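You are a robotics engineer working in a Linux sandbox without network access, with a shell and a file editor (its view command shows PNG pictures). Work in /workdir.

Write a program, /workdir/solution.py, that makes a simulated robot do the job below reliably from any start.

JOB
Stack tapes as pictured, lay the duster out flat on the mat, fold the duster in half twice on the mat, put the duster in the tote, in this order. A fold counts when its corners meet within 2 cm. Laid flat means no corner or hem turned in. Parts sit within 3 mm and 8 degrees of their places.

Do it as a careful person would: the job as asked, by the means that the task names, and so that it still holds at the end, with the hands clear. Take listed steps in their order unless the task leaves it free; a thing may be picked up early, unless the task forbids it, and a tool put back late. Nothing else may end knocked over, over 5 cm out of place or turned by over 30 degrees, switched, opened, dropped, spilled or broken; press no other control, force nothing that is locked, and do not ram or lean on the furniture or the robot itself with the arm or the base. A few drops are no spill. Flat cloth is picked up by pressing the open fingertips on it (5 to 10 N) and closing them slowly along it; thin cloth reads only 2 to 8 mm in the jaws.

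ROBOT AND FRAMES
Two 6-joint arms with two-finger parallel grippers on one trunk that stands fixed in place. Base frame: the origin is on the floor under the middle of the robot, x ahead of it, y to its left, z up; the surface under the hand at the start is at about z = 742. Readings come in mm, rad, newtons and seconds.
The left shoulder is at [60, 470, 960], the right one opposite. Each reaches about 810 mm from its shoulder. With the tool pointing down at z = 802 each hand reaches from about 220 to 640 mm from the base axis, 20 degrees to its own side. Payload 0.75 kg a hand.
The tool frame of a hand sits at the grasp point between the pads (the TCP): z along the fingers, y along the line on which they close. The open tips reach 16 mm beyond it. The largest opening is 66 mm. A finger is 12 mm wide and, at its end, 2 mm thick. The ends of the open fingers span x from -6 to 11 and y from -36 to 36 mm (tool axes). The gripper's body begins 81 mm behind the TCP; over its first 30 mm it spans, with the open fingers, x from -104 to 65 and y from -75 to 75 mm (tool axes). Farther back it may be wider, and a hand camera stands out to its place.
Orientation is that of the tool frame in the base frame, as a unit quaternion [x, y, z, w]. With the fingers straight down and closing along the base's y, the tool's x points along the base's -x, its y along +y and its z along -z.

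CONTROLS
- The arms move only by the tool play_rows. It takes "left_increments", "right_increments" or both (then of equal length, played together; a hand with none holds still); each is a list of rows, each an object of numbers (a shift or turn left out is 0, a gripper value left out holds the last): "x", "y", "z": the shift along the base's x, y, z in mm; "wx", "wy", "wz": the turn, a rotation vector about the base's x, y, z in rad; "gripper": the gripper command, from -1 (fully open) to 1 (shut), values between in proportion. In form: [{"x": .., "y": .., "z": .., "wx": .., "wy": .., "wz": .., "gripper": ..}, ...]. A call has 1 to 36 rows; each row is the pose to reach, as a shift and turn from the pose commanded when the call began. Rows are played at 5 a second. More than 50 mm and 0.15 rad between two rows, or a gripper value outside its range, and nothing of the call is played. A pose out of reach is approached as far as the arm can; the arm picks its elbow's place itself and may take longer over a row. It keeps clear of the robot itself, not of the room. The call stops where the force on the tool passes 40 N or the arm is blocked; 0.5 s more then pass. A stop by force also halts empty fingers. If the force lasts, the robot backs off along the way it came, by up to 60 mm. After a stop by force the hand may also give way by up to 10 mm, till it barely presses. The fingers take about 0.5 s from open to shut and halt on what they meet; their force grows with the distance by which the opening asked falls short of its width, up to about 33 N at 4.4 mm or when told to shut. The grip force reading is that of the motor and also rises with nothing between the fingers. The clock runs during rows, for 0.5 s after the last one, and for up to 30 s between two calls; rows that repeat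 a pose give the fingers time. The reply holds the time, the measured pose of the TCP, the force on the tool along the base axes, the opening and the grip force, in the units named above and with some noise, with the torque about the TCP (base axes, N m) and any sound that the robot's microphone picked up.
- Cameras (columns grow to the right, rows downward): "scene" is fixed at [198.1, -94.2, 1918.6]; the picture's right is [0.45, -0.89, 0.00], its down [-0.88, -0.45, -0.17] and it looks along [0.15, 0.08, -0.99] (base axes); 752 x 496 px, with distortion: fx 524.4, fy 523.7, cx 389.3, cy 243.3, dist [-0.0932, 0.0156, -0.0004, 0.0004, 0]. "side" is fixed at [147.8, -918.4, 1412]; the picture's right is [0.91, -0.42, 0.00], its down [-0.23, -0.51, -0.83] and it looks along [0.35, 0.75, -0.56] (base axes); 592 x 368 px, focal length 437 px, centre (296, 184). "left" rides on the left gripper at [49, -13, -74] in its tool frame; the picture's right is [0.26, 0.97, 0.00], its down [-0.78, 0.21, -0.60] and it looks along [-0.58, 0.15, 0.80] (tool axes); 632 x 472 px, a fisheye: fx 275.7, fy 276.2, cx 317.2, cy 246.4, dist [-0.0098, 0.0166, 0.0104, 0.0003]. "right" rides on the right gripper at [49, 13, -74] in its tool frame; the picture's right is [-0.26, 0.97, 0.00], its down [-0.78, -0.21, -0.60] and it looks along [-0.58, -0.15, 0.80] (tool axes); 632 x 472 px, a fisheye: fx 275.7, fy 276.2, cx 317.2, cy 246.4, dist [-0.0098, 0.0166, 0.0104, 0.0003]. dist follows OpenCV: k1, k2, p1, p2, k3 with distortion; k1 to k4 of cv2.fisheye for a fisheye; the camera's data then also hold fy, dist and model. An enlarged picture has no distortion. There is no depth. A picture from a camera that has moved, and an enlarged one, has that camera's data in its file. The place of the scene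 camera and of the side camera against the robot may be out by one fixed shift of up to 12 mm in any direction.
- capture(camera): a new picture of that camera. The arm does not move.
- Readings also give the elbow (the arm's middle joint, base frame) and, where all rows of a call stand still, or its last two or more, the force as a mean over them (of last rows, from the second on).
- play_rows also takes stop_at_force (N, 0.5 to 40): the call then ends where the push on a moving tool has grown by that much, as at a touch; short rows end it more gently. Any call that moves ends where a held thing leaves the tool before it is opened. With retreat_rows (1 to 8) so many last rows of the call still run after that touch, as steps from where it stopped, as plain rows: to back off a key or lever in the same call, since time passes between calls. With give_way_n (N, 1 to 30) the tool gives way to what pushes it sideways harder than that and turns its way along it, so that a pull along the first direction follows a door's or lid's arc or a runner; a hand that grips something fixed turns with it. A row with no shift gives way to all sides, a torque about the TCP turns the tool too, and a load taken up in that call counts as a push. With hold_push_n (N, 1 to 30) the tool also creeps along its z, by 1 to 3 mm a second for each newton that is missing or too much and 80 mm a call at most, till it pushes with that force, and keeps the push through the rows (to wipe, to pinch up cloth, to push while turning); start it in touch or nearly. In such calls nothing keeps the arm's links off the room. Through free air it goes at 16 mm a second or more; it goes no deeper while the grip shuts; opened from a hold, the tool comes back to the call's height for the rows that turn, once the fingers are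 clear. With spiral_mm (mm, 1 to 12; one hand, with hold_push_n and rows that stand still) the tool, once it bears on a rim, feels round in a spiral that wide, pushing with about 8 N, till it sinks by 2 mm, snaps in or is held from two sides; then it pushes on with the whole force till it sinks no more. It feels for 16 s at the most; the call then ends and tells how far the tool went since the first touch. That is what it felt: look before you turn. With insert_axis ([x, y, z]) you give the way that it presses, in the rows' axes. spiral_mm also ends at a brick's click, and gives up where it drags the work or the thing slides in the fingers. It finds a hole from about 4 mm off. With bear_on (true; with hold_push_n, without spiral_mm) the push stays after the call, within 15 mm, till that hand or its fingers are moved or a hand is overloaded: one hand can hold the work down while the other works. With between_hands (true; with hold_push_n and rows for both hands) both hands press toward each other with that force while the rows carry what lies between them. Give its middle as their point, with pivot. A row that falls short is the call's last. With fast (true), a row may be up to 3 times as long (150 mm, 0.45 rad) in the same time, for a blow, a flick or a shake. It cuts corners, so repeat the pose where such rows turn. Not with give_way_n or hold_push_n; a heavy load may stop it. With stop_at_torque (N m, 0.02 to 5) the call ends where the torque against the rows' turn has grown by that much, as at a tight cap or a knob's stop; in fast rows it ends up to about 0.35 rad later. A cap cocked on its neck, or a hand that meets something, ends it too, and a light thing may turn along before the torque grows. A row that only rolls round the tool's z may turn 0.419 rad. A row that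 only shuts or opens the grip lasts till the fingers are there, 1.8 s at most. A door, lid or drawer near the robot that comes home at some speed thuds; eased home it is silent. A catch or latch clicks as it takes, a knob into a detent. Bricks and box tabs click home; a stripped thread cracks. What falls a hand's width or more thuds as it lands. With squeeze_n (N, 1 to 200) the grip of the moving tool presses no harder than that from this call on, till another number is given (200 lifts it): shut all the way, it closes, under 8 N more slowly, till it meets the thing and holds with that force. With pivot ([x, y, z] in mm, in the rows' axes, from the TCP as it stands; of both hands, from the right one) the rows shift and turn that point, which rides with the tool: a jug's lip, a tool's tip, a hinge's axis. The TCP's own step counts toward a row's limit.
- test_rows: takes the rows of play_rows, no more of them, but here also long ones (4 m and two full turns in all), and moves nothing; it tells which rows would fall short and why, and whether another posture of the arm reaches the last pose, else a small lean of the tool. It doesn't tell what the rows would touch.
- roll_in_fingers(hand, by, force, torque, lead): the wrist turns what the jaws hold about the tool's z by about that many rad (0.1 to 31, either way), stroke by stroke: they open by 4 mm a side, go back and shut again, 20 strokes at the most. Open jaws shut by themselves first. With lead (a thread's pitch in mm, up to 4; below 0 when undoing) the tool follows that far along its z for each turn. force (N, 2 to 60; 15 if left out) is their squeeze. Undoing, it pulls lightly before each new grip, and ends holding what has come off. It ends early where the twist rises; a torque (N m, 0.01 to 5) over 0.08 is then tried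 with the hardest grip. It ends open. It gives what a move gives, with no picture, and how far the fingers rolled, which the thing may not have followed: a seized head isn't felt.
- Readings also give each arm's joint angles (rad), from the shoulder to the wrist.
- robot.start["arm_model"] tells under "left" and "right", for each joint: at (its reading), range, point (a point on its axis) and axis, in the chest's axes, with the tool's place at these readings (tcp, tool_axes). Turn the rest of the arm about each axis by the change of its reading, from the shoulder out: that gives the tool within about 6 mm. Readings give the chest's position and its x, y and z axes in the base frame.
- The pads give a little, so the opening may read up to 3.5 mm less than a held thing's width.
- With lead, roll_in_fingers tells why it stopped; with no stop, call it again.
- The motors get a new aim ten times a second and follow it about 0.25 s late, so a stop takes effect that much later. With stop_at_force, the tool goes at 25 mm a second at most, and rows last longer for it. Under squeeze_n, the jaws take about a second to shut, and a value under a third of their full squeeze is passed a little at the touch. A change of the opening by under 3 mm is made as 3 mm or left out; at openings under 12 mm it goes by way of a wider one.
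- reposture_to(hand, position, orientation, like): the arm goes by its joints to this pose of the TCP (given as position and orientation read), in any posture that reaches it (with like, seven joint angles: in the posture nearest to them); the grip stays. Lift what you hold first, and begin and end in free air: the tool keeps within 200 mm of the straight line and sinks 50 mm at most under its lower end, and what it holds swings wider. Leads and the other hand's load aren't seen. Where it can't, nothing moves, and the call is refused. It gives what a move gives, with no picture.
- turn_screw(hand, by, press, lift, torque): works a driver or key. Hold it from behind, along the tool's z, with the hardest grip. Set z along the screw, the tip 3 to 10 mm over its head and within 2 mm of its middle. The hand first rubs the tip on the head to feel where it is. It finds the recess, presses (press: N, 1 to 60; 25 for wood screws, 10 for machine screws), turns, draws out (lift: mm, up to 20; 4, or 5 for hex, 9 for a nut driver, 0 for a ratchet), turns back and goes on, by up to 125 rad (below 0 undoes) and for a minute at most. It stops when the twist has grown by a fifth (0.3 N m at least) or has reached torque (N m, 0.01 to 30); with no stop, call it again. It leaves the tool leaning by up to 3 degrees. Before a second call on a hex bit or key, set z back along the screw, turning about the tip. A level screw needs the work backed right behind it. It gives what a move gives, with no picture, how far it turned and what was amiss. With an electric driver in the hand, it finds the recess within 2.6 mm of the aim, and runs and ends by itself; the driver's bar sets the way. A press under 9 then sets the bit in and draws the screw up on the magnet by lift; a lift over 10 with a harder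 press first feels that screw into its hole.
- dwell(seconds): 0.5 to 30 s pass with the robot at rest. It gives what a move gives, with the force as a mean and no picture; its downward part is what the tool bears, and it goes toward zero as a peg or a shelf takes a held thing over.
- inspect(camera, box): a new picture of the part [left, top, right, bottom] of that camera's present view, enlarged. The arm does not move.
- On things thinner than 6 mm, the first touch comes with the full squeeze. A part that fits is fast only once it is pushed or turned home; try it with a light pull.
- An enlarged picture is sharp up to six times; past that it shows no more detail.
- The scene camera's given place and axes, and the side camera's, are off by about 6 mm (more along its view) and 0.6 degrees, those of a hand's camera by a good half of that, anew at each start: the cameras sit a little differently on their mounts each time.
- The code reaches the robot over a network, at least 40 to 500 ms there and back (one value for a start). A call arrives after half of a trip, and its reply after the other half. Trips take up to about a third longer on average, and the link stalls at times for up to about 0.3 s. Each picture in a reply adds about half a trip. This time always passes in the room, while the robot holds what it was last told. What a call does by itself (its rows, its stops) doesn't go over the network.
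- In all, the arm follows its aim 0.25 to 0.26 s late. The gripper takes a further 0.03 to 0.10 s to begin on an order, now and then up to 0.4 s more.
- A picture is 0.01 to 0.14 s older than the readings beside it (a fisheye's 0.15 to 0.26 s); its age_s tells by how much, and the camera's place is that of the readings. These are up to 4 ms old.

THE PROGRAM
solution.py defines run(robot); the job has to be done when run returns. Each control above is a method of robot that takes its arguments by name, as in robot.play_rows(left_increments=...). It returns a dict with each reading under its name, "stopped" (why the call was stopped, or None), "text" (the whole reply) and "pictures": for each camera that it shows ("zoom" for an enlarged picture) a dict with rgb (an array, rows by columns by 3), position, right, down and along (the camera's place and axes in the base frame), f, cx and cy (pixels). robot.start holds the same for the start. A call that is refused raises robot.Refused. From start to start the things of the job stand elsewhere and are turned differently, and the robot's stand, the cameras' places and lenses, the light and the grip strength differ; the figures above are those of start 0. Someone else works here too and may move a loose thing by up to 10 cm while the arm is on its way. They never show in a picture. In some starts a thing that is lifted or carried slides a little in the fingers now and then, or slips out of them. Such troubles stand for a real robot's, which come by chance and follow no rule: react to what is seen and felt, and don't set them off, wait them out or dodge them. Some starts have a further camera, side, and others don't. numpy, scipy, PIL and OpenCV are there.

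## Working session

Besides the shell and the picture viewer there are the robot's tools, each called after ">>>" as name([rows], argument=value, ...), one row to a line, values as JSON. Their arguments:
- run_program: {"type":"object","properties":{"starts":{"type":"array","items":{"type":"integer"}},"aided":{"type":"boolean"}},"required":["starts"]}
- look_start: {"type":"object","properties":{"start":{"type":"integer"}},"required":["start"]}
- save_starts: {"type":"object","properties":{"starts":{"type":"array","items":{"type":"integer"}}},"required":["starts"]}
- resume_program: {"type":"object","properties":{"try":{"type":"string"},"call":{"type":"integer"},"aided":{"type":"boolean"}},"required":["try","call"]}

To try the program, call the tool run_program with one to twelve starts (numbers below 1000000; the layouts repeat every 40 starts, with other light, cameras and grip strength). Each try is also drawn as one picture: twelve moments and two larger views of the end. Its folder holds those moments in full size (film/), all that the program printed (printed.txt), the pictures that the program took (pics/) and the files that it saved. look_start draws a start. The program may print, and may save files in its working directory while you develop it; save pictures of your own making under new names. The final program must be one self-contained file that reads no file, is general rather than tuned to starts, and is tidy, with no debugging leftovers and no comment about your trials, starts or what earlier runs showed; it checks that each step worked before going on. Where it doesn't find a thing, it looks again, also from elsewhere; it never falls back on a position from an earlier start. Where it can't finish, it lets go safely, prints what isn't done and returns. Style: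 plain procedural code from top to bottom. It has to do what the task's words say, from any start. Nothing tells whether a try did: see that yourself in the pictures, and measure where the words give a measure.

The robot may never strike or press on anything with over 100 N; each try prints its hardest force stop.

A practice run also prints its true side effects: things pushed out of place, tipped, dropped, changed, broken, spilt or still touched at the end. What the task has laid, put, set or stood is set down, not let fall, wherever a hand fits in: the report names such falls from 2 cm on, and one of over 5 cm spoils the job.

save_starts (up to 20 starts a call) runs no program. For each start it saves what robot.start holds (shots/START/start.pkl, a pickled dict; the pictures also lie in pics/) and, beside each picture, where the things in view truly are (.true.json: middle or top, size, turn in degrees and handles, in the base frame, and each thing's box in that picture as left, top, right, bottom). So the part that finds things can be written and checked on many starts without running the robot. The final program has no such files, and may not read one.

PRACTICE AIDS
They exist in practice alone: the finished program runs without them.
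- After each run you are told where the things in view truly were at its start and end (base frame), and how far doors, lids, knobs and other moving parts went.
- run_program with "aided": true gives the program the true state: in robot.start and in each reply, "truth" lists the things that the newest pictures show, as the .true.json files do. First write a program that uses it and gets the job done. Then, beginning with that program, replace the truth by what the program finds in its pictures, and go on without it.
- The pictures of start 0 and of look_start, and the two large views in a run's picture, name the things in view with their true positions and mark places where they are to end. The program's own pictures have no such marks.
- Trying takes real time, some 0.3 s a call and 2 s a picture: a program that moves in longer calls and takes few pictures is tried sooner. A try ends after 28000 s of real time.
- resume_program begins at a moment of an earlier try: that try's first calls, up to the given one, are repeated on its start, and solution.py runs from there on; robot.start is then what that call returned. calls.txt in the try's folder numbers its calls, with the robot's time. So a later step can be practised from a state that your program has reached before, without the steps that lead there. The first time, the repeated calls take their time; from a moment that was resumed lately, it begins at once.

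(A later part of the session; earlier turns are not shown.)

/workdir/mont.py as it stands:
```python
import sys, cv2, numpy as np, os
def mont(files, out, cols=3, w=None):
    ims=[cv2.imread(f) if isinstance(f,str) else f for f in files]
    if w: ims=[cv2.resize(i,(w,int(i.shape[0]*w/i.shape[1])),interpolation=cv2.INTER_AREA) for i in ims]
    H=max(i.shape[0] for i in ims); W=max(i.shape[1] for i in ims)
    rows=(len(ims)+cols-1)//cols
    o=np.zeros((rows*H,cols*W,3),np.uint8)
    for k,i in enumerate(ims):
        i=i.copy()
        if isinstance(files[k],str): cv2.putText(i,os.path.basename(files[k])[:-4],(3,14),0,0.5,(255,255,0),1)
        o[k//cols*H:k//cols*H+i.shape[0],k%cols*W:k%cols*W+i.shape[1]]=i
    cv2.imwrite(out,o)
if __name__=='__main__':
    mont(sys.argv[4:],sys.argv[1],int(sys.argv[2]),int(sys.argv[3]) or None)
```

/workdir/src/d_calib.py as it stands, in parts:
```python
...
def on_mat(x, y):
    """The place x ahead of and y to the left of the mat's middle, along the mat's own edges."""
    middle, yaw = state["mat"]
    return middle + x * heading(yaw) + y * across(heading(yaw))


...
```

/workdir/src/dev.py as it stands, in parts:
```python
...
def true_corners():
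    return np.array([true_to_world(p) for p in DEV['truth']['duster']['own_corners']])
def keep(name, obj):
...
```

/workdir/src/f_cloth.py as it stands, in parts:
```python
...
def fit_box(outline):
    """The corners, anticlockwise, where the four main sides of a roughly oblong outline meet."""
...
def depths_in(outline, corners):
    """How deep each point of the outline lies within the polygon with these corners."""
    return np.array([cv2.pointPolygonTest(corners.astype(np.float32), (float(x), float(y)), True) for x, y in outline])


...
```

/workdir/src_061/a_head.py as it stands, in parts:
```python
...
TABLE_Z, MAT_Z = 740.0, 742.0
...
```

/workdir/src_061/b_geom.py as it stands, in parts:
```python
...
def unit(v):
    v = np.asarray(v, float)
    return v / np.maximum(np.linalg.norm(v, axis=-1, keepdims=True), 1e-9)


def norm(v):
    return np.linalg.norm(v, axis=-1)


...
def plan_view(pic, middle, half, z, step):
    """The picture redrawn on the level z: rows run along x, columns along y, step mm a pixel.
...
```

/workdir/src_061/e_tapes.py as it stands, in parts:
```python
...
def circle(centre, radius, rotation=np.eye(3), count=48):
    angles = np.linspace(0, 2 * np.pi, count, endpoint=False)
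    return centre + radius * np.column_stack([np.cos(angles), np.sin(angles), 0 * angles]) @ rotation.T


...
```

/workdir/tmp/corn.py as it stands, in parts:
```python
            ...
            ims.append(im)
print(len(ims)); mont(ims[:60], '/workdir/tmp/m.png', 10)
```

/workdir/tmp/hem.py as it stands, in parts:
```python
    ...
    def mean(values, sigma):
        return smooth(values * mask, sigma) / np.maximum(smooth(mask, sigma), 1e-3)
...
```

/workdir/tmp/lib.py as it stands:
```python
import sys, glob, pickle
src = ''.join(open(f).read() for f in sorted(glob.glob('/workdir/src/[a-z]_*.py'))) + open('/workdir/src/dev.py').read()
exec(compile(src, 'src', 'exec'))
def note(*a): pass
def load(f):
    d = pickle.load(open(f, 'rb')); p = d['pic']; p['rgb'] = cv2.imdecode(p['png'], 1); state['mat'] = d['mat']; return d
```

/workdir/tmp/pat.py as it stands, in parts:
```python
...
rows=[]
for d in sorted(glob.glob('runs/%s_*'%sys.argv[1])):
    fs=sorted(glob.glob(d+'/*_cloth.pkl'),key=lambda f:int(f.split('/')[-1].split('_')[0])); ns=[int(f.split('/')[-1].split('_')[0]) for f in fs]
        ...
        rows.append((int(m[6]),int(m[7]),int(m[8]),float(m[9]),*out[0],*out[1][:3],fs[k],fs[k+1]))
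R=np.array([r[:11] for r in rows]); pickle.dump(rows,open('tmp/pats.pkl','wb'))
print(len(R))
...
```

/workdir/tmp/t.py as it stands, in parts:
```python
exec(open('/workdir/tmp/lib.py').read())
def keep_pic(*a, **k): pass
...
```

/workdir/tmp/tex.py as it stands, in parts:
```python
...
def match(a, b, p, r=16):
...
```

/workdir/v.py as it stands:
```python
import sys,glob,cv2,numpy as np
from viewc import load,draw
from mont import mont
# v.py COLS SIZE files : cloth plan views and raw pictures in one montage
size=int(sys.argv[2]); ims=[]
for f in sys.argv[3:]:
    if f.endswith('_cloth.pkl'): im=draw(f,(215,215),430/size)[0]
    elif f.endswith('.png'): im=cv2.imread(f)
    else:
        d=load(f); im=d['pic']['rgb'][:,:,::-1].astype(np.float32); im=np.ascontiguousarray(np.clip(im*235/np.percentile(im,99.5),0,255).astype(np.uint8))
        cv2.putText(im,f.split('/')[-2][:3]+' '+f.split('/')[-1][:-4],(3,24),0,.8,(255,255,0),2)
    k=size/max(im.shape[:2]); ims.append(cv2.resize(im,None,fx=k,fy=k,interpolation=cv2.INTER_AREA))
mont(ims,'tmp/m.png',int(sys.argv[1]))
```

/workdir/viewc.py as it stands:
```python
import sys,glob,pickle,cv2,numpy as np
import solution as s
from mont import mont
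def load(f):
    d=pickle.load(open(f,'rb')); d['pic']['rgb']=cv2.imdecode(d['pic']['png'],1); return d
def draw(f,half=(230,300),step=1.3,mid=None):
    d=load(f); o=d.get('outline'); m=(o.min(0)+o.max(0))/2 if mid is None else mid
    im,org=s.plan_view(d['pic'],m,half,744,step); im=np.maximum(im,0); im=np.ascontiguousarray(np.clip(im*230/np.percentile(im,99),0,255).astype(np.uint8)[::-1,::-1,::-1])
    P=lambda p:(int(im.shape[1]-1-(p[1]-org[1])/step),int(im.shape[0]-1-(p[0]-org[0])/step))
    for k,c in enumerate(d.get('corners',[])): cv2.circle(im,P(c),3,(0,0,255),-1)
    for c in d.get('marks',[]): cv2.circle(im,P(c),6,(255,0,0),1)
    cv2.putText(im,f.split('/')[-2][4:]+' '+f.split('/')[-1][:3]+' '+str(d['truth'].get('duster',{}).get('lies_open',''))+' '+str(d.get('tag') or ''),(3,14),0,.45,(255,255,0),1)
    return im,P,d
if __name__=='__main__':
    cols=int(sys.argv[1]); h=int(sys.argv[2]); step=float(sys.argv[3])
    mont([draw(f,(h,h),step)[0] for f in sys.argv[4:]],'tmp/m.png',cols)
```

```bash
cd /workdir && cat > tmp/pat2.py <<'E'
import sys,pickle
exec(open('/workdir/tmp/lib.py').read())
sys.path.insert(0,'/workdir'); from mont import mont
rows=pickle.load(open('tmp/pats.pkl','rb')); ims=[]
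sel=[r for r in rows if r[6]>5][::2][:20]
for r in sel:
    d0=load(r[-2]); d1=load(r[-1]); c=fit_box(d0['outline']); dp=depths_in(d0['outline'],c)
    j=np.argmin(abs(d0['corners'][:,2]-743-r[6])); k=norm(c-d0['corners'][j,:2]).argmin()
    mid=c[k]+40*unit(c.mean(0)-c[k])
    for d in (d0,d1):
        im,org=plan_view(d['pic'],mid,48,MAT_Z+2,0.5)
        im=np.ascontiguousarray(np.clip(im[...,::-1]*240/np.percentile(im,99.5),0,255).astype(np.uint8))
        t=d['corners'][j]
        cv2.circle(im,tuple(int(v) for v in ((t[:2]-org)/0.5)[::-1]),3,(0,0,255),-1)
        im=np.ascontiguousarray(im[::-1,::-1]); cv2.putText(im,'%d/%d/%d z%.0f'%(r[0],r[1],r[2],t[2]-743),(2,14),0,.45,(255,255,255),1); ims.append(im)
mont(ims,'tmp/m.png',8)
E
python3 tmp/pat2.py
```

```text
(no output)
```

View /workdir/tmp/m.png

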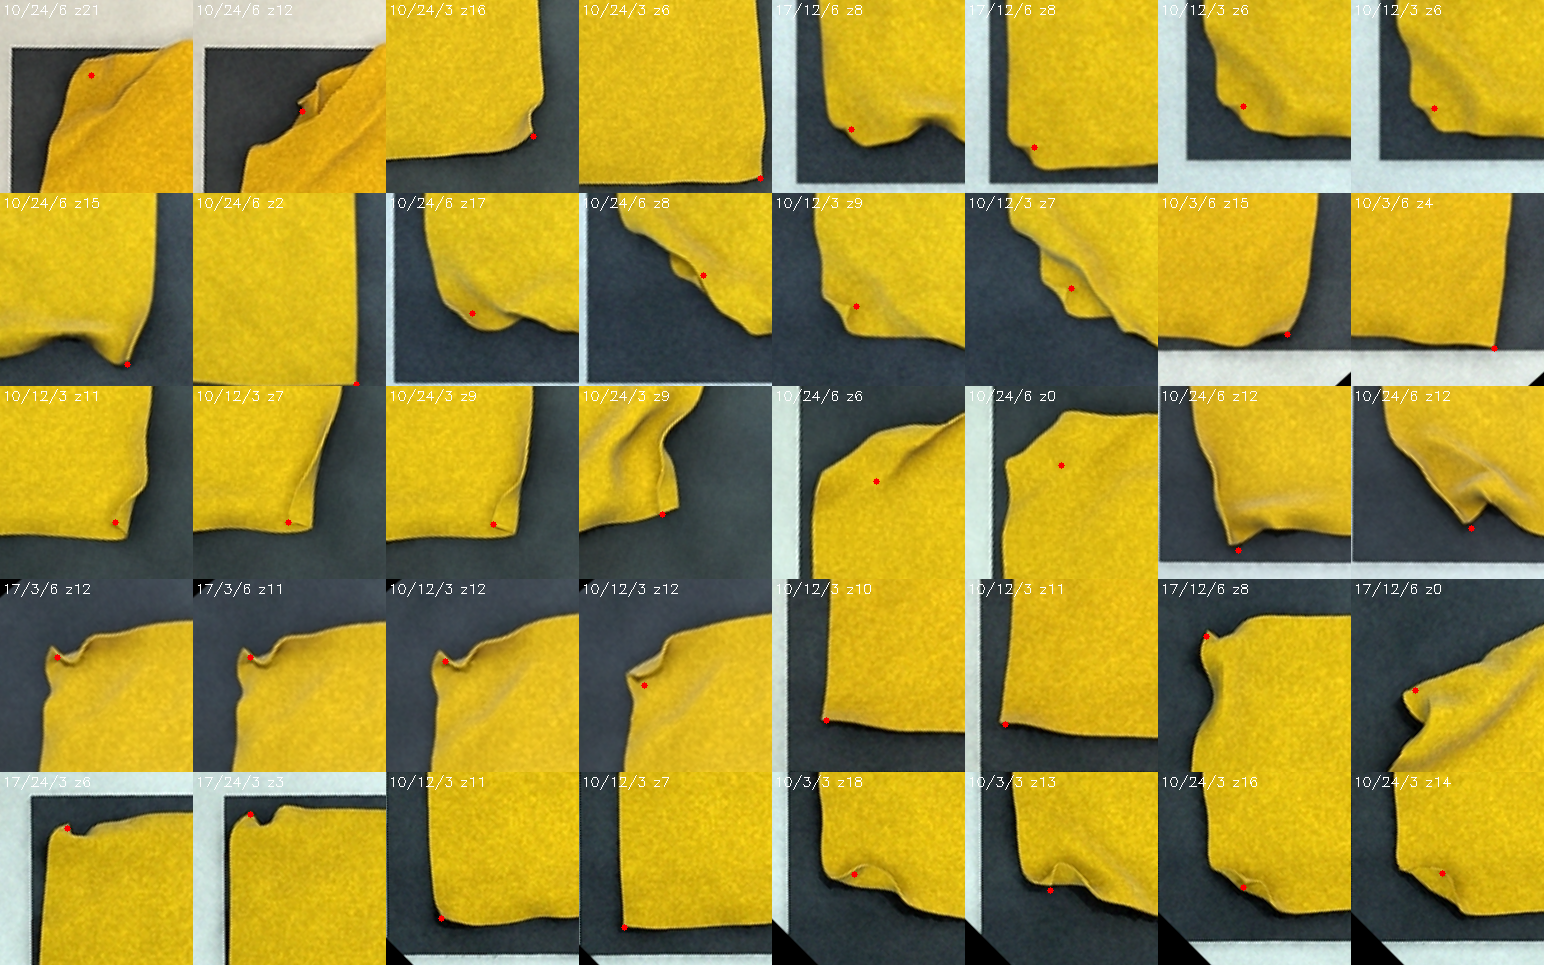

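```bash
cd /workdir && cat > tmp/top.py <<'E'
import sys,pickle,glob
exec(open('/workdir/tmp/lib.py').read())
sys.path.insert(0,'/workdir'); from mont import mont
ims=[]
for dd in sorted(glob.glob('runs/%s_*'%sys.argv[1])):
    last=-99
    for f in sorted(glob.glob(dd+'/*_p_top.pkl'),key=lambda f:int(f.split('/')[-1].split('_')[0])):
        d=load(f); n=int(f.split('/')[-1].split('_')[0])
        if d['hem']!=sys.argv[2]: continue
        first=n-last>45; last=n
        if not first: continue
        mid=d['corner']+22*d['axes'].sum(0)
        im,org=plan_view(d['pic'],mid,45,MAT_Z+8,0.4)
        im=np.ascontiguousarray(np.clip(im[...,::-1]*240/np.percentile(im,99.5),0,255).astype(np.uint8))
        m=d['truth']['mat']; cs=[np.r_[on_mat(*(np.array(p)[:2]-m['top'][:2])),p[2]] for p in d['truth']['duster']['own_corners']]
        for t in cs: cv2.circle(im,tuple(int(v) for v in ((t[:2]-org)/0.4)[::-1]),3,(0,0,255) if t[2]>755 else (255,0,0),-1)
        im=np.ascontiguousarray(im[::-1,::-1]); cv2.putText(im,'%s %d'%(dd[9:],n),(2,14),0,.45,(255,255,255),1); ims.append(im)
mont(ims[:35],'tmp/m.png',7)
E
python3 tmp/top.py 067 far; ls runs/067_start3 | grep -v pkl; ls runs | wc -l
```

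```text
calls.txt
film
film.png
notes.txt
pics
printed.txt
solution.py
157
```

View /workdir/tmp/m.png

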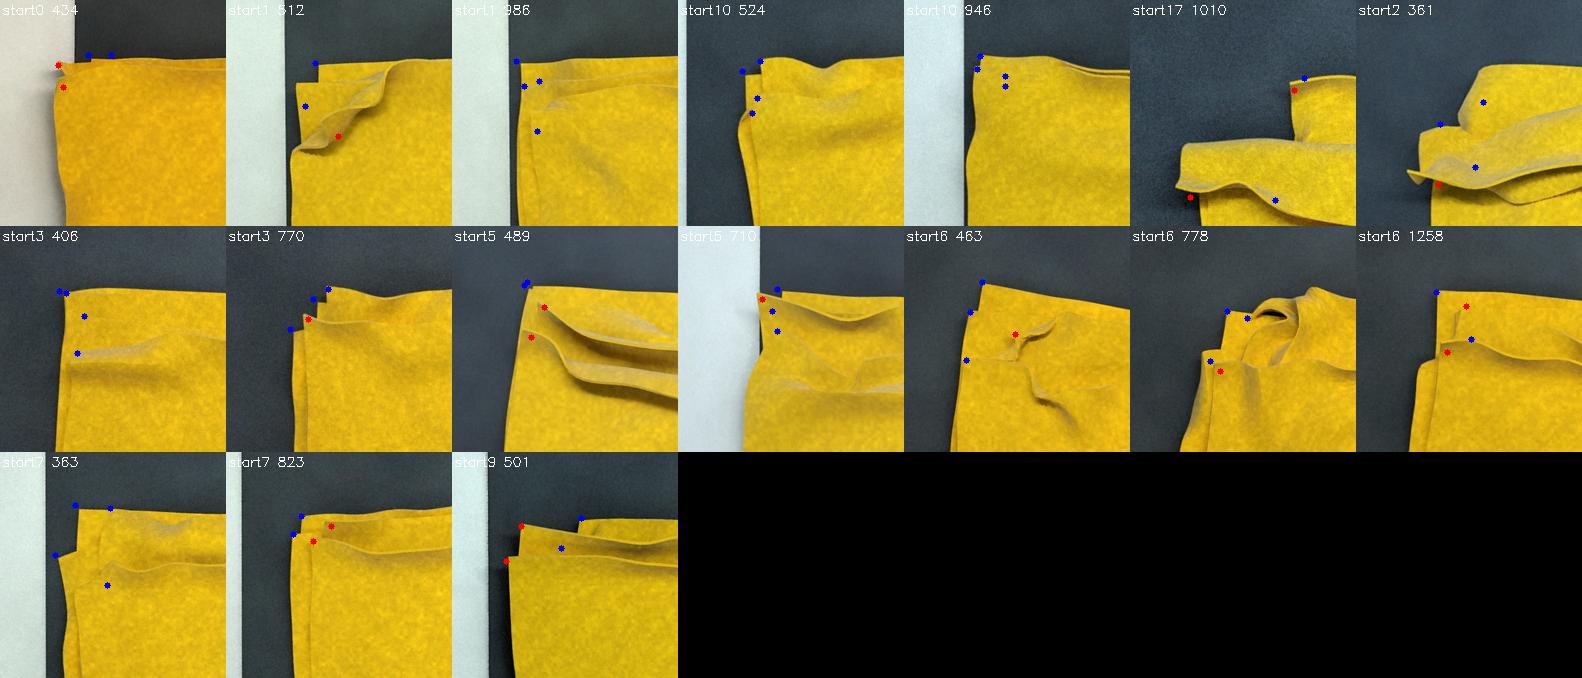

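```bash
cd /workdir && for d in $(ls -d runs/* | awk -F_ '!s[$1]++'); do echo "$d: $(grep -E '^def ' $d/solution.py | sed -E 's/def ([a-z_0-9]*).*/\1/' | sort > /tmp/cur; comm -13 /tmp/prev /tmp/cur 2>/dev/null | tr '\n' ' '; cp /tmp/cur /tmp/prev)"; done 2>/dev/null | cut -c1-230 | tail -n 56
```

```text
runs/012_start0: holds_cloth 
runs/013_start0: 
runs/014_start0: 
runs/015_start0: snap trial 
runs/016_start0: bed_fingers hem_spot press roll_of 
runs/017_start0: 
runs/018_start0: lift_off stroke touch_down 
runs/019_start0: snap 
runs/020_start0: corner_frame set_down 
runs/021_start0: 
runs/022_start0: named_corners snap 
runs/023_start0: 
runs/024_start0: carry_hem corner_in drape hem_points hem_rotation hover leaning release take_hem 
runs/025_start0: probe short_end 
runs/026_start0: 
runs/027_start0: 
runs/028_start0: flip held_hem lay_on 
runs/029_start0: variant 
runs/030_start0: sweep 
runs/031_start0: iron tc 
runs/032_start0: 
runs/033_start0: 
runs/034_start0: 
runs/035_start0: hem_at hem_yaw pinch_up see_corners 
runs/036_start0: 
runs/037_start0: 
runs/038_start0: sweep_up 
runs/039_start0: 
runs/040_start0: 
runs/041_start0: 
runs/042_start0: 
runs/043_start0: 
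runs/044_start0: clear_of_body fold_again fold_once give_up hem_grips is_folded near_end overhang plan_grip put_in_tote shut_and_lift sides_of slant_grips take 
runs/045_start1: fingers sweep_pose trial 
runs/046_start0: apex_grips corner_grips left_behind nearest outer_finger 
runs/047_start8: carry_line fold_mid1 hold_line trail 
runs/048_start8: pairs zoom_corners 
runs/049_start8: 
runs/050_start8: 
runs/051_start8: 
runs/052_start8: fold_drape2 
runs/053_start8: 
runs/054_start8: lay_on2 take_corner take_end 
runs/055_start8: 
runs/056_start8: 
runs/057_start8: 
runs/058_start8: iron shifted 
runs/059_start8: 
runs/060_start0: first_plan hem_likeness hem_spot open_out trail_left 
runs/061_start0: 
runs/062_start1: sweep2 
runs/063_start1: 
runs/064_start1: 
runs/065_start1: 
runs/066_start3: dents pat 
runs/067_start0: depths_in inward_axes keep_apart layer_left_behind line_up note_weave parting_lean scissor see_target slide smooth_dent take_from_tote top_corner weave_at 
```

```bash
cd /workdir && for r in 047_start8 052_start8 054_start8; do echo "=== $r"; awk '/^def (fold_mid1|fold_drape2|take_corner|take_end|lay_on2|hold_line|carry_line|trail)\(/{p=1;print;next} /^def |^@/{p=0} p' runs/$r/solution.py | cut -c1-200 | head -60; done; for r in runs/04[7-9]_* runs/05[0-9]_*; do echo -n "$r: "; grep -E "spread [0-9]|PAIRS" $r/notes.txt | sed -E 's/^\[[^]]*\] //; s/ \[\[.*spread//' | cut -c1-70 | tr '\n' ';' | cut -c1-260; echo; done
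```

```text
=== 047_start8
def hold_line(rotations, slack=2.0):
    held = (tip("left") - tip("right"))[:2]
    yaw = bearing(held) - np.pi / 2
    state["line"] = dict(span=norm(held) - slack, rotations={hand: turn(-yaw * UP) @ rotations[hand] for hand in HANDS})
    return (tip("left") + tip("right"))[:2] / 2, yaw

def carry_line(stops, step=22.0, rest=0):
    hold = state["line"]
    move({hand: [leaning(hand, at(middle + SIDE[hand] * hold["span"] / 2 * across(heading(yaw)), MAT_Z + height), turn(yaw * UP) @ hold["rotations"][hand])
                 for middle, yaw, height in stops] for hand in HANDS}, step, rest)
    return holds_cloth(HANDS)

def trail(end, yaw, sense, free, run=90):
    way = sense * heading(yaw)
    first = end - (free - 32 + run) * way
    carry_line([(first, yaw, free + 30)], 25, 4)
    for hand in HANDS: trust_reading(hand); show(hand, 'hang')
    tc('hang')
    carry_line([(first + 10 * way, yaw, free + 8), (first + run * way, yaw, free - 25), (end - 25 * way, yaw, 32)], 18)
    for hand in HANDS: trust_reading(hand)
    carry_line([(end, yaw, 12)], 12, 1)
    for hand in HANDS: show(hand, 'down %s' % from_mat(tip(hand))); snap(hand, 'low' + hand)
    release()

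def fold_mid1(o, sense=-1):
    c = named_corners(o)
    mids = dict(left=(c['nl'] + c['fl']) / 2, right=(c['nr'] + c['fr']) / 2)
    yaw = hem_yaw(mids)
    grips = {}
    for hand in HANDS:
        place = mids[hand] - SIDE[hand] * DEV.get('inset', 14) * across(heading(yaw))
        y = yaw - SIDE[hand] * np.pi / 2
        grips[hand] = place, tool(y, least_lean(hand, at(place, MAT_Z), y, spare=12))
    hover(grips); touch_down(grips)
    for hand in HANDS: show(hand, 'bed %s' % (tip(hand)[:2] - grips[hand][0]))
    middle, yaw = hold_line({hand: grips[hand][1] for hand in HANDS})
    if not pinch_up(HANDS): return give_up()
    free = DUSTER_SIDE / 2 - GRIP_SPAN / 2
    carry_line([(middle, yaw, free + 30)], 20)
    side = np.clip(-state["mat"][0][1], -12, 12)
    trail(on_mat(nearest() + 25 + (135 if sense > 0 else 0), side), state['mat'][1], sense, free)
=== 052_start8
def fold_drape2(outline):
    if not take_hem(near_end(outline), dict(left=0.48, right=0.58), True) or left_behind("left"):
        return give_up()
    tc('held')
    start, start_yaw = held_hem()
    free, half, yaw = DUSTER_SIDE - 22, DUSTER_SIDE / 2, state["mat"][1]
    goal = on_mat(-70, np.clip(-state["mat"][0][1], -60, 60))
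    run_up = 80
    corners = hem_at(goal, yaw)
    rise = [(hem_at(start + share ** 2 * (goal - start), start_yaw + share ** 2 * (yaw - start_yaw)), -run_up * share ** 2,
             (free + 22) * min(1, 1.3 * share)) for share in np.linspace(0.15, 1, 7)]
    if not carry_hem(rise, 30, 5):
        return give_up()
    for hand in HANDS:
        trust_reading(hand, 0.5)
    tc('top')
    carry_hem([(corners, 12 - run_up, free + 8), (corners, 40, free - 28), (corners, 75, free - 45), (corners, half - 15, free - half)])
    for hand in HANDS:
        trust_reading(hand, 0.5)
    tc('turn')
    return lay_on(corners, -1)

=== 054_start8
def take_corner(hand, corner, yaw, inset, lean, all_layers):
    way = heading(yaw); side = SIDE[hand] * across(way)
    rotation = tool(yaw - SIDE[hand] * np.pi / 2, lean)
    grips = lambda: {hand: (corner + (GRIP_SPAN / 2 - GRIP_MARGIN) * way - inset * side, rotation)}
    if not hover(grips()): return None
    pic = look(hand); seen = corner_in(pic, corner, -way, side); keep_pic('p_' + hand, pic)
    note('corner', hand, None if seen is None else (seen - corner) @ np.array([way, side]).T)
    if seen is not None and norm(seen - corner) < 18: corner = seen
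    if not touch_down(grips()): return None
    pic = look(hand); seen = corner_in(pic, corner, -way, side); keep_pic('p_' + hand, pic)
    note('corner', hand, None if seen is None else (seen - corner) @ np.array([way, side]).T)
    if seen is not None and norm(seen - corner) < 8: corner = seen
    pinned = tip(hand)[:2] + GRIP_SPAN / 2 * way
    note('hold', hand, (pinned - corner) @ way, (corner - pinned) @ side)
    ok = sweep_up({hand: way}) if all_layers else pinch_up([hand])
    return (corner, pinned) if ok else None

def take_end(outline):
    corners = near_end(outline); yaw = hem_yaw(corners); way = heading(yaw)
    got = take_corner('left', corners['left'], yaw, DEV.get('inset2', 30), 0.0, True)
    if not got: return False
    corners['left'], left = got
    state['hem'] = dict(corners=corners)
    tc('left up'); snap('left', 'up', (170, 20, 490, 260))
    if left_behind('left'): return False
    move({'left': [tip_pose(at(left, MAT_Z + 25), tool(yaw - np.pi / 2, 0.7))]}, 15)
    got = take_corner('right', corners['right'], yaw, 8, 0.45, DEV.get('rsweep'))
    if not got: return False
    corners['right'], right = got
    state['hem'] = dict(corners=corners, lean=dict(left=0.55, right=0.5), length=(corners['left'] - corners['right']) @ across(way) - 3,
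                        inset=dict(left=(corners['left'] - left) @ across(way), right=(right - corners['right']) @ across(way)))
    note(state['hem'])
    return True

def lay_on2(guesses, sense):
    if not carry_hem([(guesses, -90 * sense, 78)], rest=2):
        return give_up()
    corners = see_corners(guesses, sense, 70) or guesses
    yaw = hem_yaw(corners)
    corners = hem_at(corners['left'] - state['hem']['length'] / 2 * across(heading(yaw)), yaw)
    keep_state('mid'); tc('mid')  # DEV
    tab = DEV.get('tab', TAB)
    for distance, height in ((tab + 28, 42), (tab + 11, 25), (tab, 15)):
        for hand in HANDS:
            trust_reading(hand)
        carry_hem([(corners, -distance * sense, height)], 12, 1)
    for hand in HANDS: show(hand, 'low %s' % ((tip(hand) - at(hem_points(corners, -tab * sense)[hand], MAT_Z + 15)) @ turn(hem_yaw(corners) * UP))); snap(hand, 'low' + hand)  # DEV
    keep_state('low')  # DEV
    held = holds_cloth(HANDS)
    release()
    return held

def fold_drape2(outline):
    if not take_end(outline):
        return give_up()
    tc('held')
    start, start_yaw = held_hem()
    free, half, yaw = DUSTER_SIDE - 22, DUSTER_SIDE / 2, state["mat"][1]
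    goal = on_mat(-70, np.clip(-state["mat"][0][1], -60, 60))
    run_up = 80
runs/047_start8: hang 327;

runs/048_start8: mid 357;PAIRS [([-4.0, -6.0, 2.0], 7), ([-11.0, 3.0, 19.0], 22)] [745.0, 743.0;

runs/049_start8: mid 361;PAIRS [([-6.0, -13.0, 6.0], 16), ([-9.0, -8.0, 14.0], 18)] [749.0, 743;

runs/050_start8: PAIRS [([-301.0, 0.0, -3.0], 301), ([-296.0, -1.0, -1.0], 296)] [743.0;

runs/051_start8: mid 343;PAIRS [([-0.0, -5.0, 2.0], 5), ([-0.0, 3.0, 13.0], 13)] [745.0, 743.0,;

runs/052_start8: held 290;mid 146;F2 32;

runs/053_start8: held 294;top 346;turn 302;mid 230;F2 198;

runs/054_start8: left up 297;F2 319;

runs/055_start8: left up 305;F2 316;

runs/056_start8: left up 304;leaned 298;held 295;top 269;turn 176;mid 96;F2 65;

runs/057_start8: left up 309;leaned 301;held 301;top 285;turn 167;mid 81;F2 27;

runs/058_start8: opened 32;stroked 33;up 35;F2 35;

runs/059_start8: released 33;up 31;F2 31;
```

```bash
cd /workdir && cat > tmp/lay.py <<'E'
import sys,glob,re,ast,numpy as np
np.set_printoptions(suppress=True,linewidth=220,precision=0)
keys=sys.argv[2].split(',') if len(sys.argv)>2 else ['F1','ironed','F2','END']
def fmt(a): return '(%3.0f %3.0f %2.0f)'%tuple(a)
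for d in sorted(glob.glob('runs/%s_*'%sys.argv[1]),key=lambda s:int(s.split('start')[1])):
    cyc=[];cur=None
    for l in open(d+'/notes.txt'):
        m=re.match(r'\[(\d+) [^]]*\] (\w+) (\[\[.*\]\]) spread',l)
        if m:
            if m[2]=='FLAT': cur={'n':m[1]};cyc.append(cur)
            if cur is not None: cur.setdefault(m[2],np.array(ast.literal_eval(m[3]),float))
        m=re.match(r'\[(\d+) [^]]*\] (SWEEP|hold) (.*)',l)
        if m and cur is not None: cur[m[2]]=m[3]
    for c in cyc:
        if 'F1' not in c or 'mid' not in c: continue
        top=np.argsort(-c['mid'][:,2])[:2]; bot=np.argsort(-c['mid'][:,2])[2:]
        L2,L3=sorted(top,key=lambda i:-c['F1'][i,0]); L1,L4=sorted(bot,key=lambda i:-c['F1'][i,0])
        s='%2s@%4s %s %s '%(d.split('start')[1],c['n'],c.get('SWEEP',''),c.get('hold','')[:4])
        for k in keys:
            if k not in c: continue
            p=c[k]; z=np.array([0,0,743.])
            rel=lambda a,b: np.r_[(p[a]-p[b])[:2],p[a,2]-743]
            if k in('F1','held'): s+='| %s 2-1%s z1 %2.0f 3-4%s z4 %2.0f '%(k,fmt(rel(L2,L1)),p[L1,2]-743,fmt(rel(L3,L4)),p[L4,2]-743)
            else:
                q=p[[L1,L2,L3,L4]]; D=np.linalg.norm(q[:,None]-q[None],axis=-1); H=np.linalg.norm((q[:,None]-q[None])[...,:2],axis=-1)
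                s+='| %s %s%s%s all %2.0f adj %2.0f '%(k,fmt(rel(L2,L1)),fmt(rel(L3,L1)),fmt(rel(L4,L1)),D.max(),max(H[0,1],H[1,2],H[2,3],H[3,0]))
        print(s)
E
python3 tmp/lay.py 067 F1,held,ironed; echo; python3 tmp/lay.py 067 F2,END
```

```text
 0@ 327 44 0.08 40.2 | F1 2-1( -8 -15  2) z1  2 3-4( -6   5  8) z4  2 | held 2-1( -8 -15  3) z1  2 3-4(  6  14 32) z4 21 | ironed (  0   9  1)( -4  21 14)(-13  19 21) all 31 adj 23 
 1@ 423 44 0.15 37.2 | F1 2-1(-14   5 12) z1 13 3-4( -7 -14 10) z4  0 | held 2-1(-14   6 10) z1 13 3-4( 21 -19 58) z4  0 | ironed (-17   4  4)(-29  -9 30)(-134 -127 10) all 185 adj 185 
 1@ 857 44 0.15 38.3 | F1 2-1(  8  10  0) z1  0 3-4( 14  -4 14) z4  6 | held 2-1(  9  10  0) z1  0 3-4( -1   0 54) z4 35 | ironed (  8   9  1)( -2   6  3)(-20   1  8) all 30 adj 20 
 2@ 273 52 0.08 47.8 | F1 2-1(-13 -15  2) z1  7 3-4(  6   9  0) z4  0 | held 2-1(-12 -15  1) z1  6 3-4( -5  11 43) z4 26 | ironed (  9 -17  0)(-22   1 40)(-17 -14  8) all 54 adj 36 
 3@ 276 52 0.08 47.2 | F1 2-1( -2  -6  8) z1  0 3-4( -3  -7  6) z4  7 | held 2-1( -1  -6  9) z1  0 3-4( -1 -14 67) z4 48 | ironed ( -1  -3  9)(-10 -10  7)(-25  -7  7) all 27 adj 26 
 3@ 660 52 0.15 46.8 | F1 2-1(-14   5  0) z1  0 3-4(  8 -16  3) z4  5 | held 2-1(-15   8  0) z1  0 3-4(  2 -15 40) z4 46 | ironed (-12   9  0)(  4  -6 11)( -8   2 14) all 25 adj 22 
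 5@ 402 52 0.15 49.0 | F1 2-1( -9  -2  2) z1  0 3-4(  6   0  8) z4  7 | held 2-1( -9  -2  2) z1  0 3-4( -1   4 42) z4 28 | ironed ( -1   1  1)(-10  -7 15)(-22  -2 19) all 29 adj 22 
 5@ 622 52 0.15 43.5 | F1 2-1(-14   0 15) z1  4 3-4( -4  -6  5) z4  9 | held 2-1(-14   0 16) z1  4 3-4(  4   3 43) z4 29 | ironed ( -9   2  8)( -4   6 15)(-17   0 12) all 20 adj 17 
 6@ 353 44 0.15 39.1 | F1 2-1( -8   2 13) z1  3 3-4(  6 -15  3) z4  0 | held 2-1(-14   2 13) z1  8 3-4(  1 -16 57) z4 52 | ironed (-12   5 10)(-21 -13 14)(-31   7 11) all 33 adj 32 
 6@ 691 52 0.08 44.6 | F1 2-1( -2   6 10) z1 13 3-4( -3   2 12) z4  0 | held 2-1( -1  10  8) z1 13 3-4(  3   0 42) z4 41 | ironed (-20   7  0)( -3  -8  3)(-24   3 21) all 30 adj 24 
 6@1153 52 0.08 48.2 | F1 2-1(-11 -13 13) z1 11 3-4( -4  -8  9) z4  1 | held 2-1(-11 -14 13) z1 11 3-4(  1  -7 68) z4 41 | ironed (-19 -14  3)( -6 -12 13)(-24  -4 24) all 30 adj 24 
 7@ 255 52 0.15 48.2 | F1 2-1(-13   1  2) z1  0 3-4(  9   0 14) z4  8 | held 2-1(-17   2  1) z1  0 3-4( -4  10 61) z4 49 | ironed (-20   8  0)( -1 -14  2)(-32 -13  6) all 35 adj 35 
 7@ 714 44 0.08 39.8 | F1 2-1( -8  -3  4) z1 11 3-4( 10   0  2) z4  0 | held 2-1( -8  -3  4) z1 11 3-4(  8   1 43) z4 30 | ironed ( -7   3  8)( -4 -12 19)(-10  -5 13) all 19 adj 15 
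 9@ 414 52 0.08 48.3 | F1 2-1( -8   9  1) z1  4 3-4( -4  -6  7) z4 11 | held 2-1(-14   9  0) z1  6 3-4( -1   5 45) z4 39 | ironed (-12   8  0)( -3  24 13)(-17  30 14) all 36 adj 34 
10@ 415 52 0.15 48.5 | F1 2-1(-20 -12 13) z1  1 3-4(  3   4  6) z4  4 | held 2-1(-18 -12 12) z1  1 3-4(  2  -1 36) z4 33 | ironed (-17  -4 11)(  4  -7  6)(-11  -6  9) all 22 adj 21 
10@ 837 44 0.15 38.6 | F1 2-1(-12  -5 16) z1  4 3-4( -3  -1  6) z4  5 | held 2-1(-14  -5 16) z1  4 3-4(  4   2 41) z4 32 | ironed ( -4   0  7)(  8  10  6)(  3  11  9) all 16 adj 16 
17@ 896 44 0.08 41.9 | F1 2-1(-13   0 31) z1  0 3-4(  4  14 30) z4  7 | held 2-1(-15  -3 28) z1  0 3-4(  7  15 81) z4 39 | ironed ( -5   4 17)(-48  45 32)(-49  11 10) all 73 adj 59 

 0@ 327 44 0.08 40.2 | F2 (  6   9  0)(  4  20 15)( -4  13 12) all 25 adj 14 | END (  7  -3  2)(  9  14 16)(  0   5 17) all 22 adj 17 
 1@ 423 44 0.15 37.2 | F2 (-17   4  4)(-29  -9 30)(-134 -127 10) all 185 adj 185 | END (  5  -4  3)(-16 -12 30)(-133 -127 27) all 186 adj 184 
 1@ 857 44 0.15 38.3 | F2 (  8   9  1)( -2   6  3)(-20   1  8) all 30 adj 20 | END ( 11  -3 11)(  2  -4 11)(-10  -1 13) all 21 adj 12 
 2@ 273 52 0.08 47.8 | F2 (  9 -17  0)(-24   1 40)(-17 -14  8) all 55 adj 38 
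 3@ 276 52 0.08 47.2 | F2 ( 17   0  1)( 13   2  7)(  0   2  6) all 18 adj 17 | END ( 18  -1  2)( 14   1  7)( 11  -3  9) all 18 adj 18 
 3@ 660 52 0.15 46.8 | F2 ( -1   5  0)( 15  -7 11)(  2   3 14) all 23 adj 20 | END (  6 -15  3)( 22 -21  6)( 17 -17 16) all 31 adj 24 
 5@ 402 52 0.15 49.0 | F2 ( -1   1  1)(-10  -7 15)(-22  -2 19) all 29 adj 22 | END (  1  -4  3)(-10  -5 17)(-24  -2 21) all 31 adj 24 
 5@ 622 52 0.15 43.5 | F2 ( -9   2  8)( -4   6 15)(-17   0 12) all 20 adj 17 | END (-10 -10 14)( -8  -9 18)(-24 -19 21) all 36 adj 31 
 6@ 353 44 0.15 39.1 | F2 ( 18  -4  4)( 19 -21  9)(  3  -6  7) all 30 adj 22 
 6@ 691 52 0.08 44.6 | F2 (-20   7  0)( -3  -8  3)(-24   3 21) all 30 adj 24 | END (-25  13  2)( 16  -6  8)(-20  -2 28) all 46 adj 45 
 6@1153 52 0.08 48.2 | F2 (  6 -19  0)( 19 -21  9)(  3  -6 18) all 29 adj 22 | END ( 12   6  2)( 22  -6 11)(  1   2 24) all 26 adj 22 
 7@ 255 52 0.15 48.2 | F2 ( -5   3  1)( 16 -12  0)( -8  -6  4) all 26 adj 26 | END ( -5  -1  4)( 15 -18  3)( -1 -21 10) all 26 adj 26 
 7@ 714 44 0.08 39.8 | F2 ( -2   2  7)(  4 -14 16)(  2  -1 12) all 20 adj 17 | END (  5  -7 10)( 14 -22 17)( 13 -13 15) all 28 adj 18 
 9@ 414 52 0.08 48.3 | F2 ( -3 -20  2)( 12  -4  4)(  1   9  8) all 30 adj 22 | END ( -2 -19  5)(  6  -2 19)( -6   3 28) all 32 adj 19 
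10@ 415 52 0.15 48.5 | F2 ( -4  -3 10)( 15 -11  2)(  3  -5 10) all 22 adj 21 | END ( -7 -11 15)( 14 -22  6)(  7 -18 15) all 26 adj 24 
10@ 837 44 0.15 38.6 | F2 ( -1  -2  6)( 11  -1  5)(  3  -3  9) all 12 adj 12 | END (  8 -20  9)( 20 -15  7)( 14 -16 11) all 25 adj 22 
17@ 896 44 0.08 41.9 | F2 ( -5   4 17)(-48  45 32)(-49  11 10) all 73 adj 59 
```

```bash
cd /workdir && cut -c1-220 runs/047_start8/notes.txt; sed -n '/^@guarded/,$p' runs/047_start8/solution.py | cut -c1-200; python3 v.py 4 400 $(ls runs/047_start8/*_{p_*,cloth}.pkl 2>/dev/null)
```

```text
[358 758s 653r] cloth open 1.00 0.98 [[-143, -148, 743], [171, -144, 746], [167, 159, 759], [-130, 164, 754]]
[362 769s 658r] near [-1.5  1.6  4.6] left tip [436.7  37.7 746.6] lag [-1.4  1.4  3.6] [ 0.4  0.4 -0.1] F [-9.6, 11.5, 10.1] w 35.6 gf 0.1
[362 769s 658r] near [-3.4 -1.3  3.1] right tip [ 429.9 -253.2  745.1] lag [-3.2 -1.4  2.1] [-0.1  0.7  0.4] F [-6.1, -4.6, 10.3] w 35.6 gf 0.1
[365 775s 665r] bed {'left': ([3.7, -3.1, -0.2], 747.95, 747.65), 'right': ([3.0, -3.4, 0.1], 745.77, 745.99)}
[366 776s 668r] bed [-0.2  0.4] left tip [438.1  36.5 746.9] lag [0. 0. 0.] [0. 0. 0.] F [2.81, -2.52, 11.82] w 35.0 gf 0.0
[366 776s 668r] bed [-2.3 -0.7] right tip [ 431.  -252.6  745. ] lag [0. 0. 0.] [0. 0. 0.] F [-4.96, -3.52, 5.62] w 35.6 gf 0.0
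[367 779s 672r] pinched left tip [440.2  36.3 746.9] lag [ 2.  -0.2  0. ] [-0.2 -0.2 -0.6] F [1.97, -1.67, 7.73] w 11.2 gf 2.6
[367 779s 672r] pinched right tip [ 429.9 -251.4  744.9] lag [-1.   1.2 -0.1] [-0.2  0.2 -0.3] F [-6.93, -3.79, 10.11] w 11.8 gf 4.7
[369 786s 681r] lifted left tip [431.7  40.5 767.8] lag [0. 0. 0.] [0. 0. 0.] F [2.0, -4.0, -4.3] w 2.8 gf 7.5
[369 786s 681r] lifted right tip [ 424.6 -254.2  775.8] lag [0. 0. 0.] [-0.  0.  0.] F [0.5, 0.3, -4.8] w 2.5 gf 3.8
[371 792s 689r] hang left tip [507.5  31.9 916. ] lag [ 0. -0.  0.] [0. 0. 0.] F [8.81, -8.46, 0.72] w 2.8 gf 6.5
[371 792s 689r] hang right tip [ 509.3 -244.9  920.9] lag [0. 0. 0.] [ 0.  0. -0.] F [-8.47, -4.34, -1.9] w 2.5 gf 4.2
[372 792s 690r] hang [[97, -158, 790], [105, -137, 760], [115, 168, 778], [86, 152, 779]] spread 327
[374 798s 699r] down [-112.9  153.9] left tip [308.1  35.9 766. ] lag [ 3.5 -1.4 12.1] [-1.2 -1.   0.5] F [2.7, -1.8, 1.5] w 2.5 gf 6.9
[375 798s 700r] down [-115.5 -133.2] right tip [ 306.6 -251.3  753.9] lag [ 1.1 -1.8 -0.1] [ 0.3 -0.1  0. ] F [2.1, 1.6, 4.0] w 2.8 gf 3.8
[382 812s 711r] cloth open 0.52 0.52 [[15, -156, 747], [43, -137, 744], [25, 172, 762], [17, 158, 752]]
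[382 812s 711r] folded? open 0.517 sides [313.3 166.9 336.7 154.2] gaps [ 1.8  0.6 20.9  8.3] stray 16.2 at [[-117.0, 167.0], [-121.0, -146.0], [46.0, -159.0], [37.0, 178.0]]
@guarded
def run(robot):
    load_state(robot, '/workdir/runs/046_start8/356_state.pkl')
    o = see_duster()
    fold_mid1(o)
    o = see_duster(); is_folded(o, DUSTER_SIDE)
```

View /workdir/tmp/m.png

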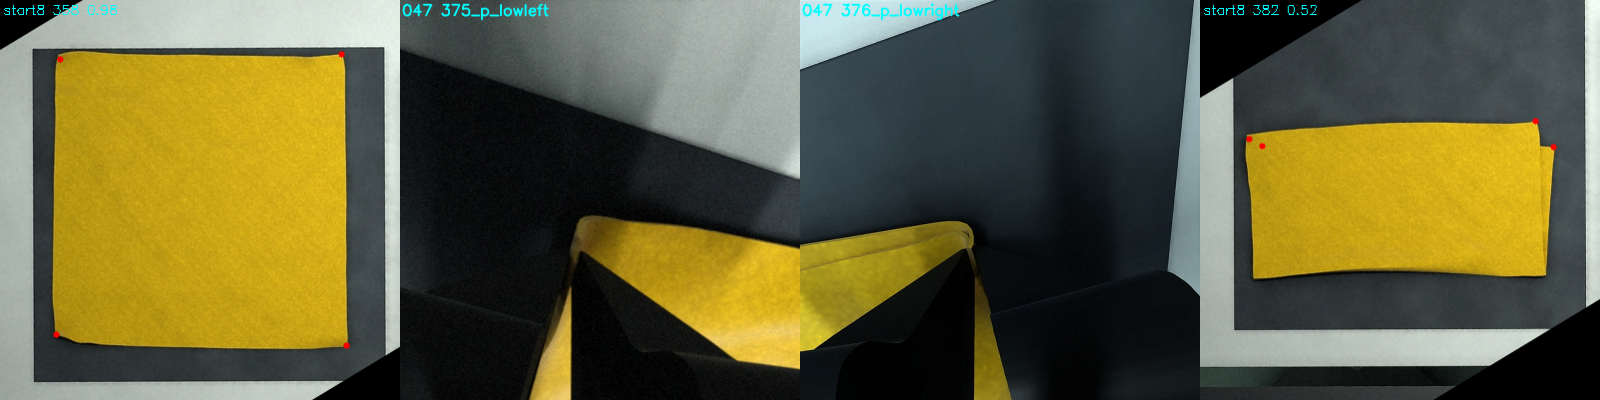

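```bash
cd /workdir && fs=$(for d in runs/067_*; do grep -E "cloth open|taut" $d/notes.txt | awk -v d=$d '/taut/{t=1;next} t&&$6>0.93{gsub(/\[/,"",$1); printf "%s/%03d_cloth.pkl\n", d, $1; n++} {t=0} n>=2{exit}'; done); python3 v.py 6 270 $fs
```

```text
(no output)
```

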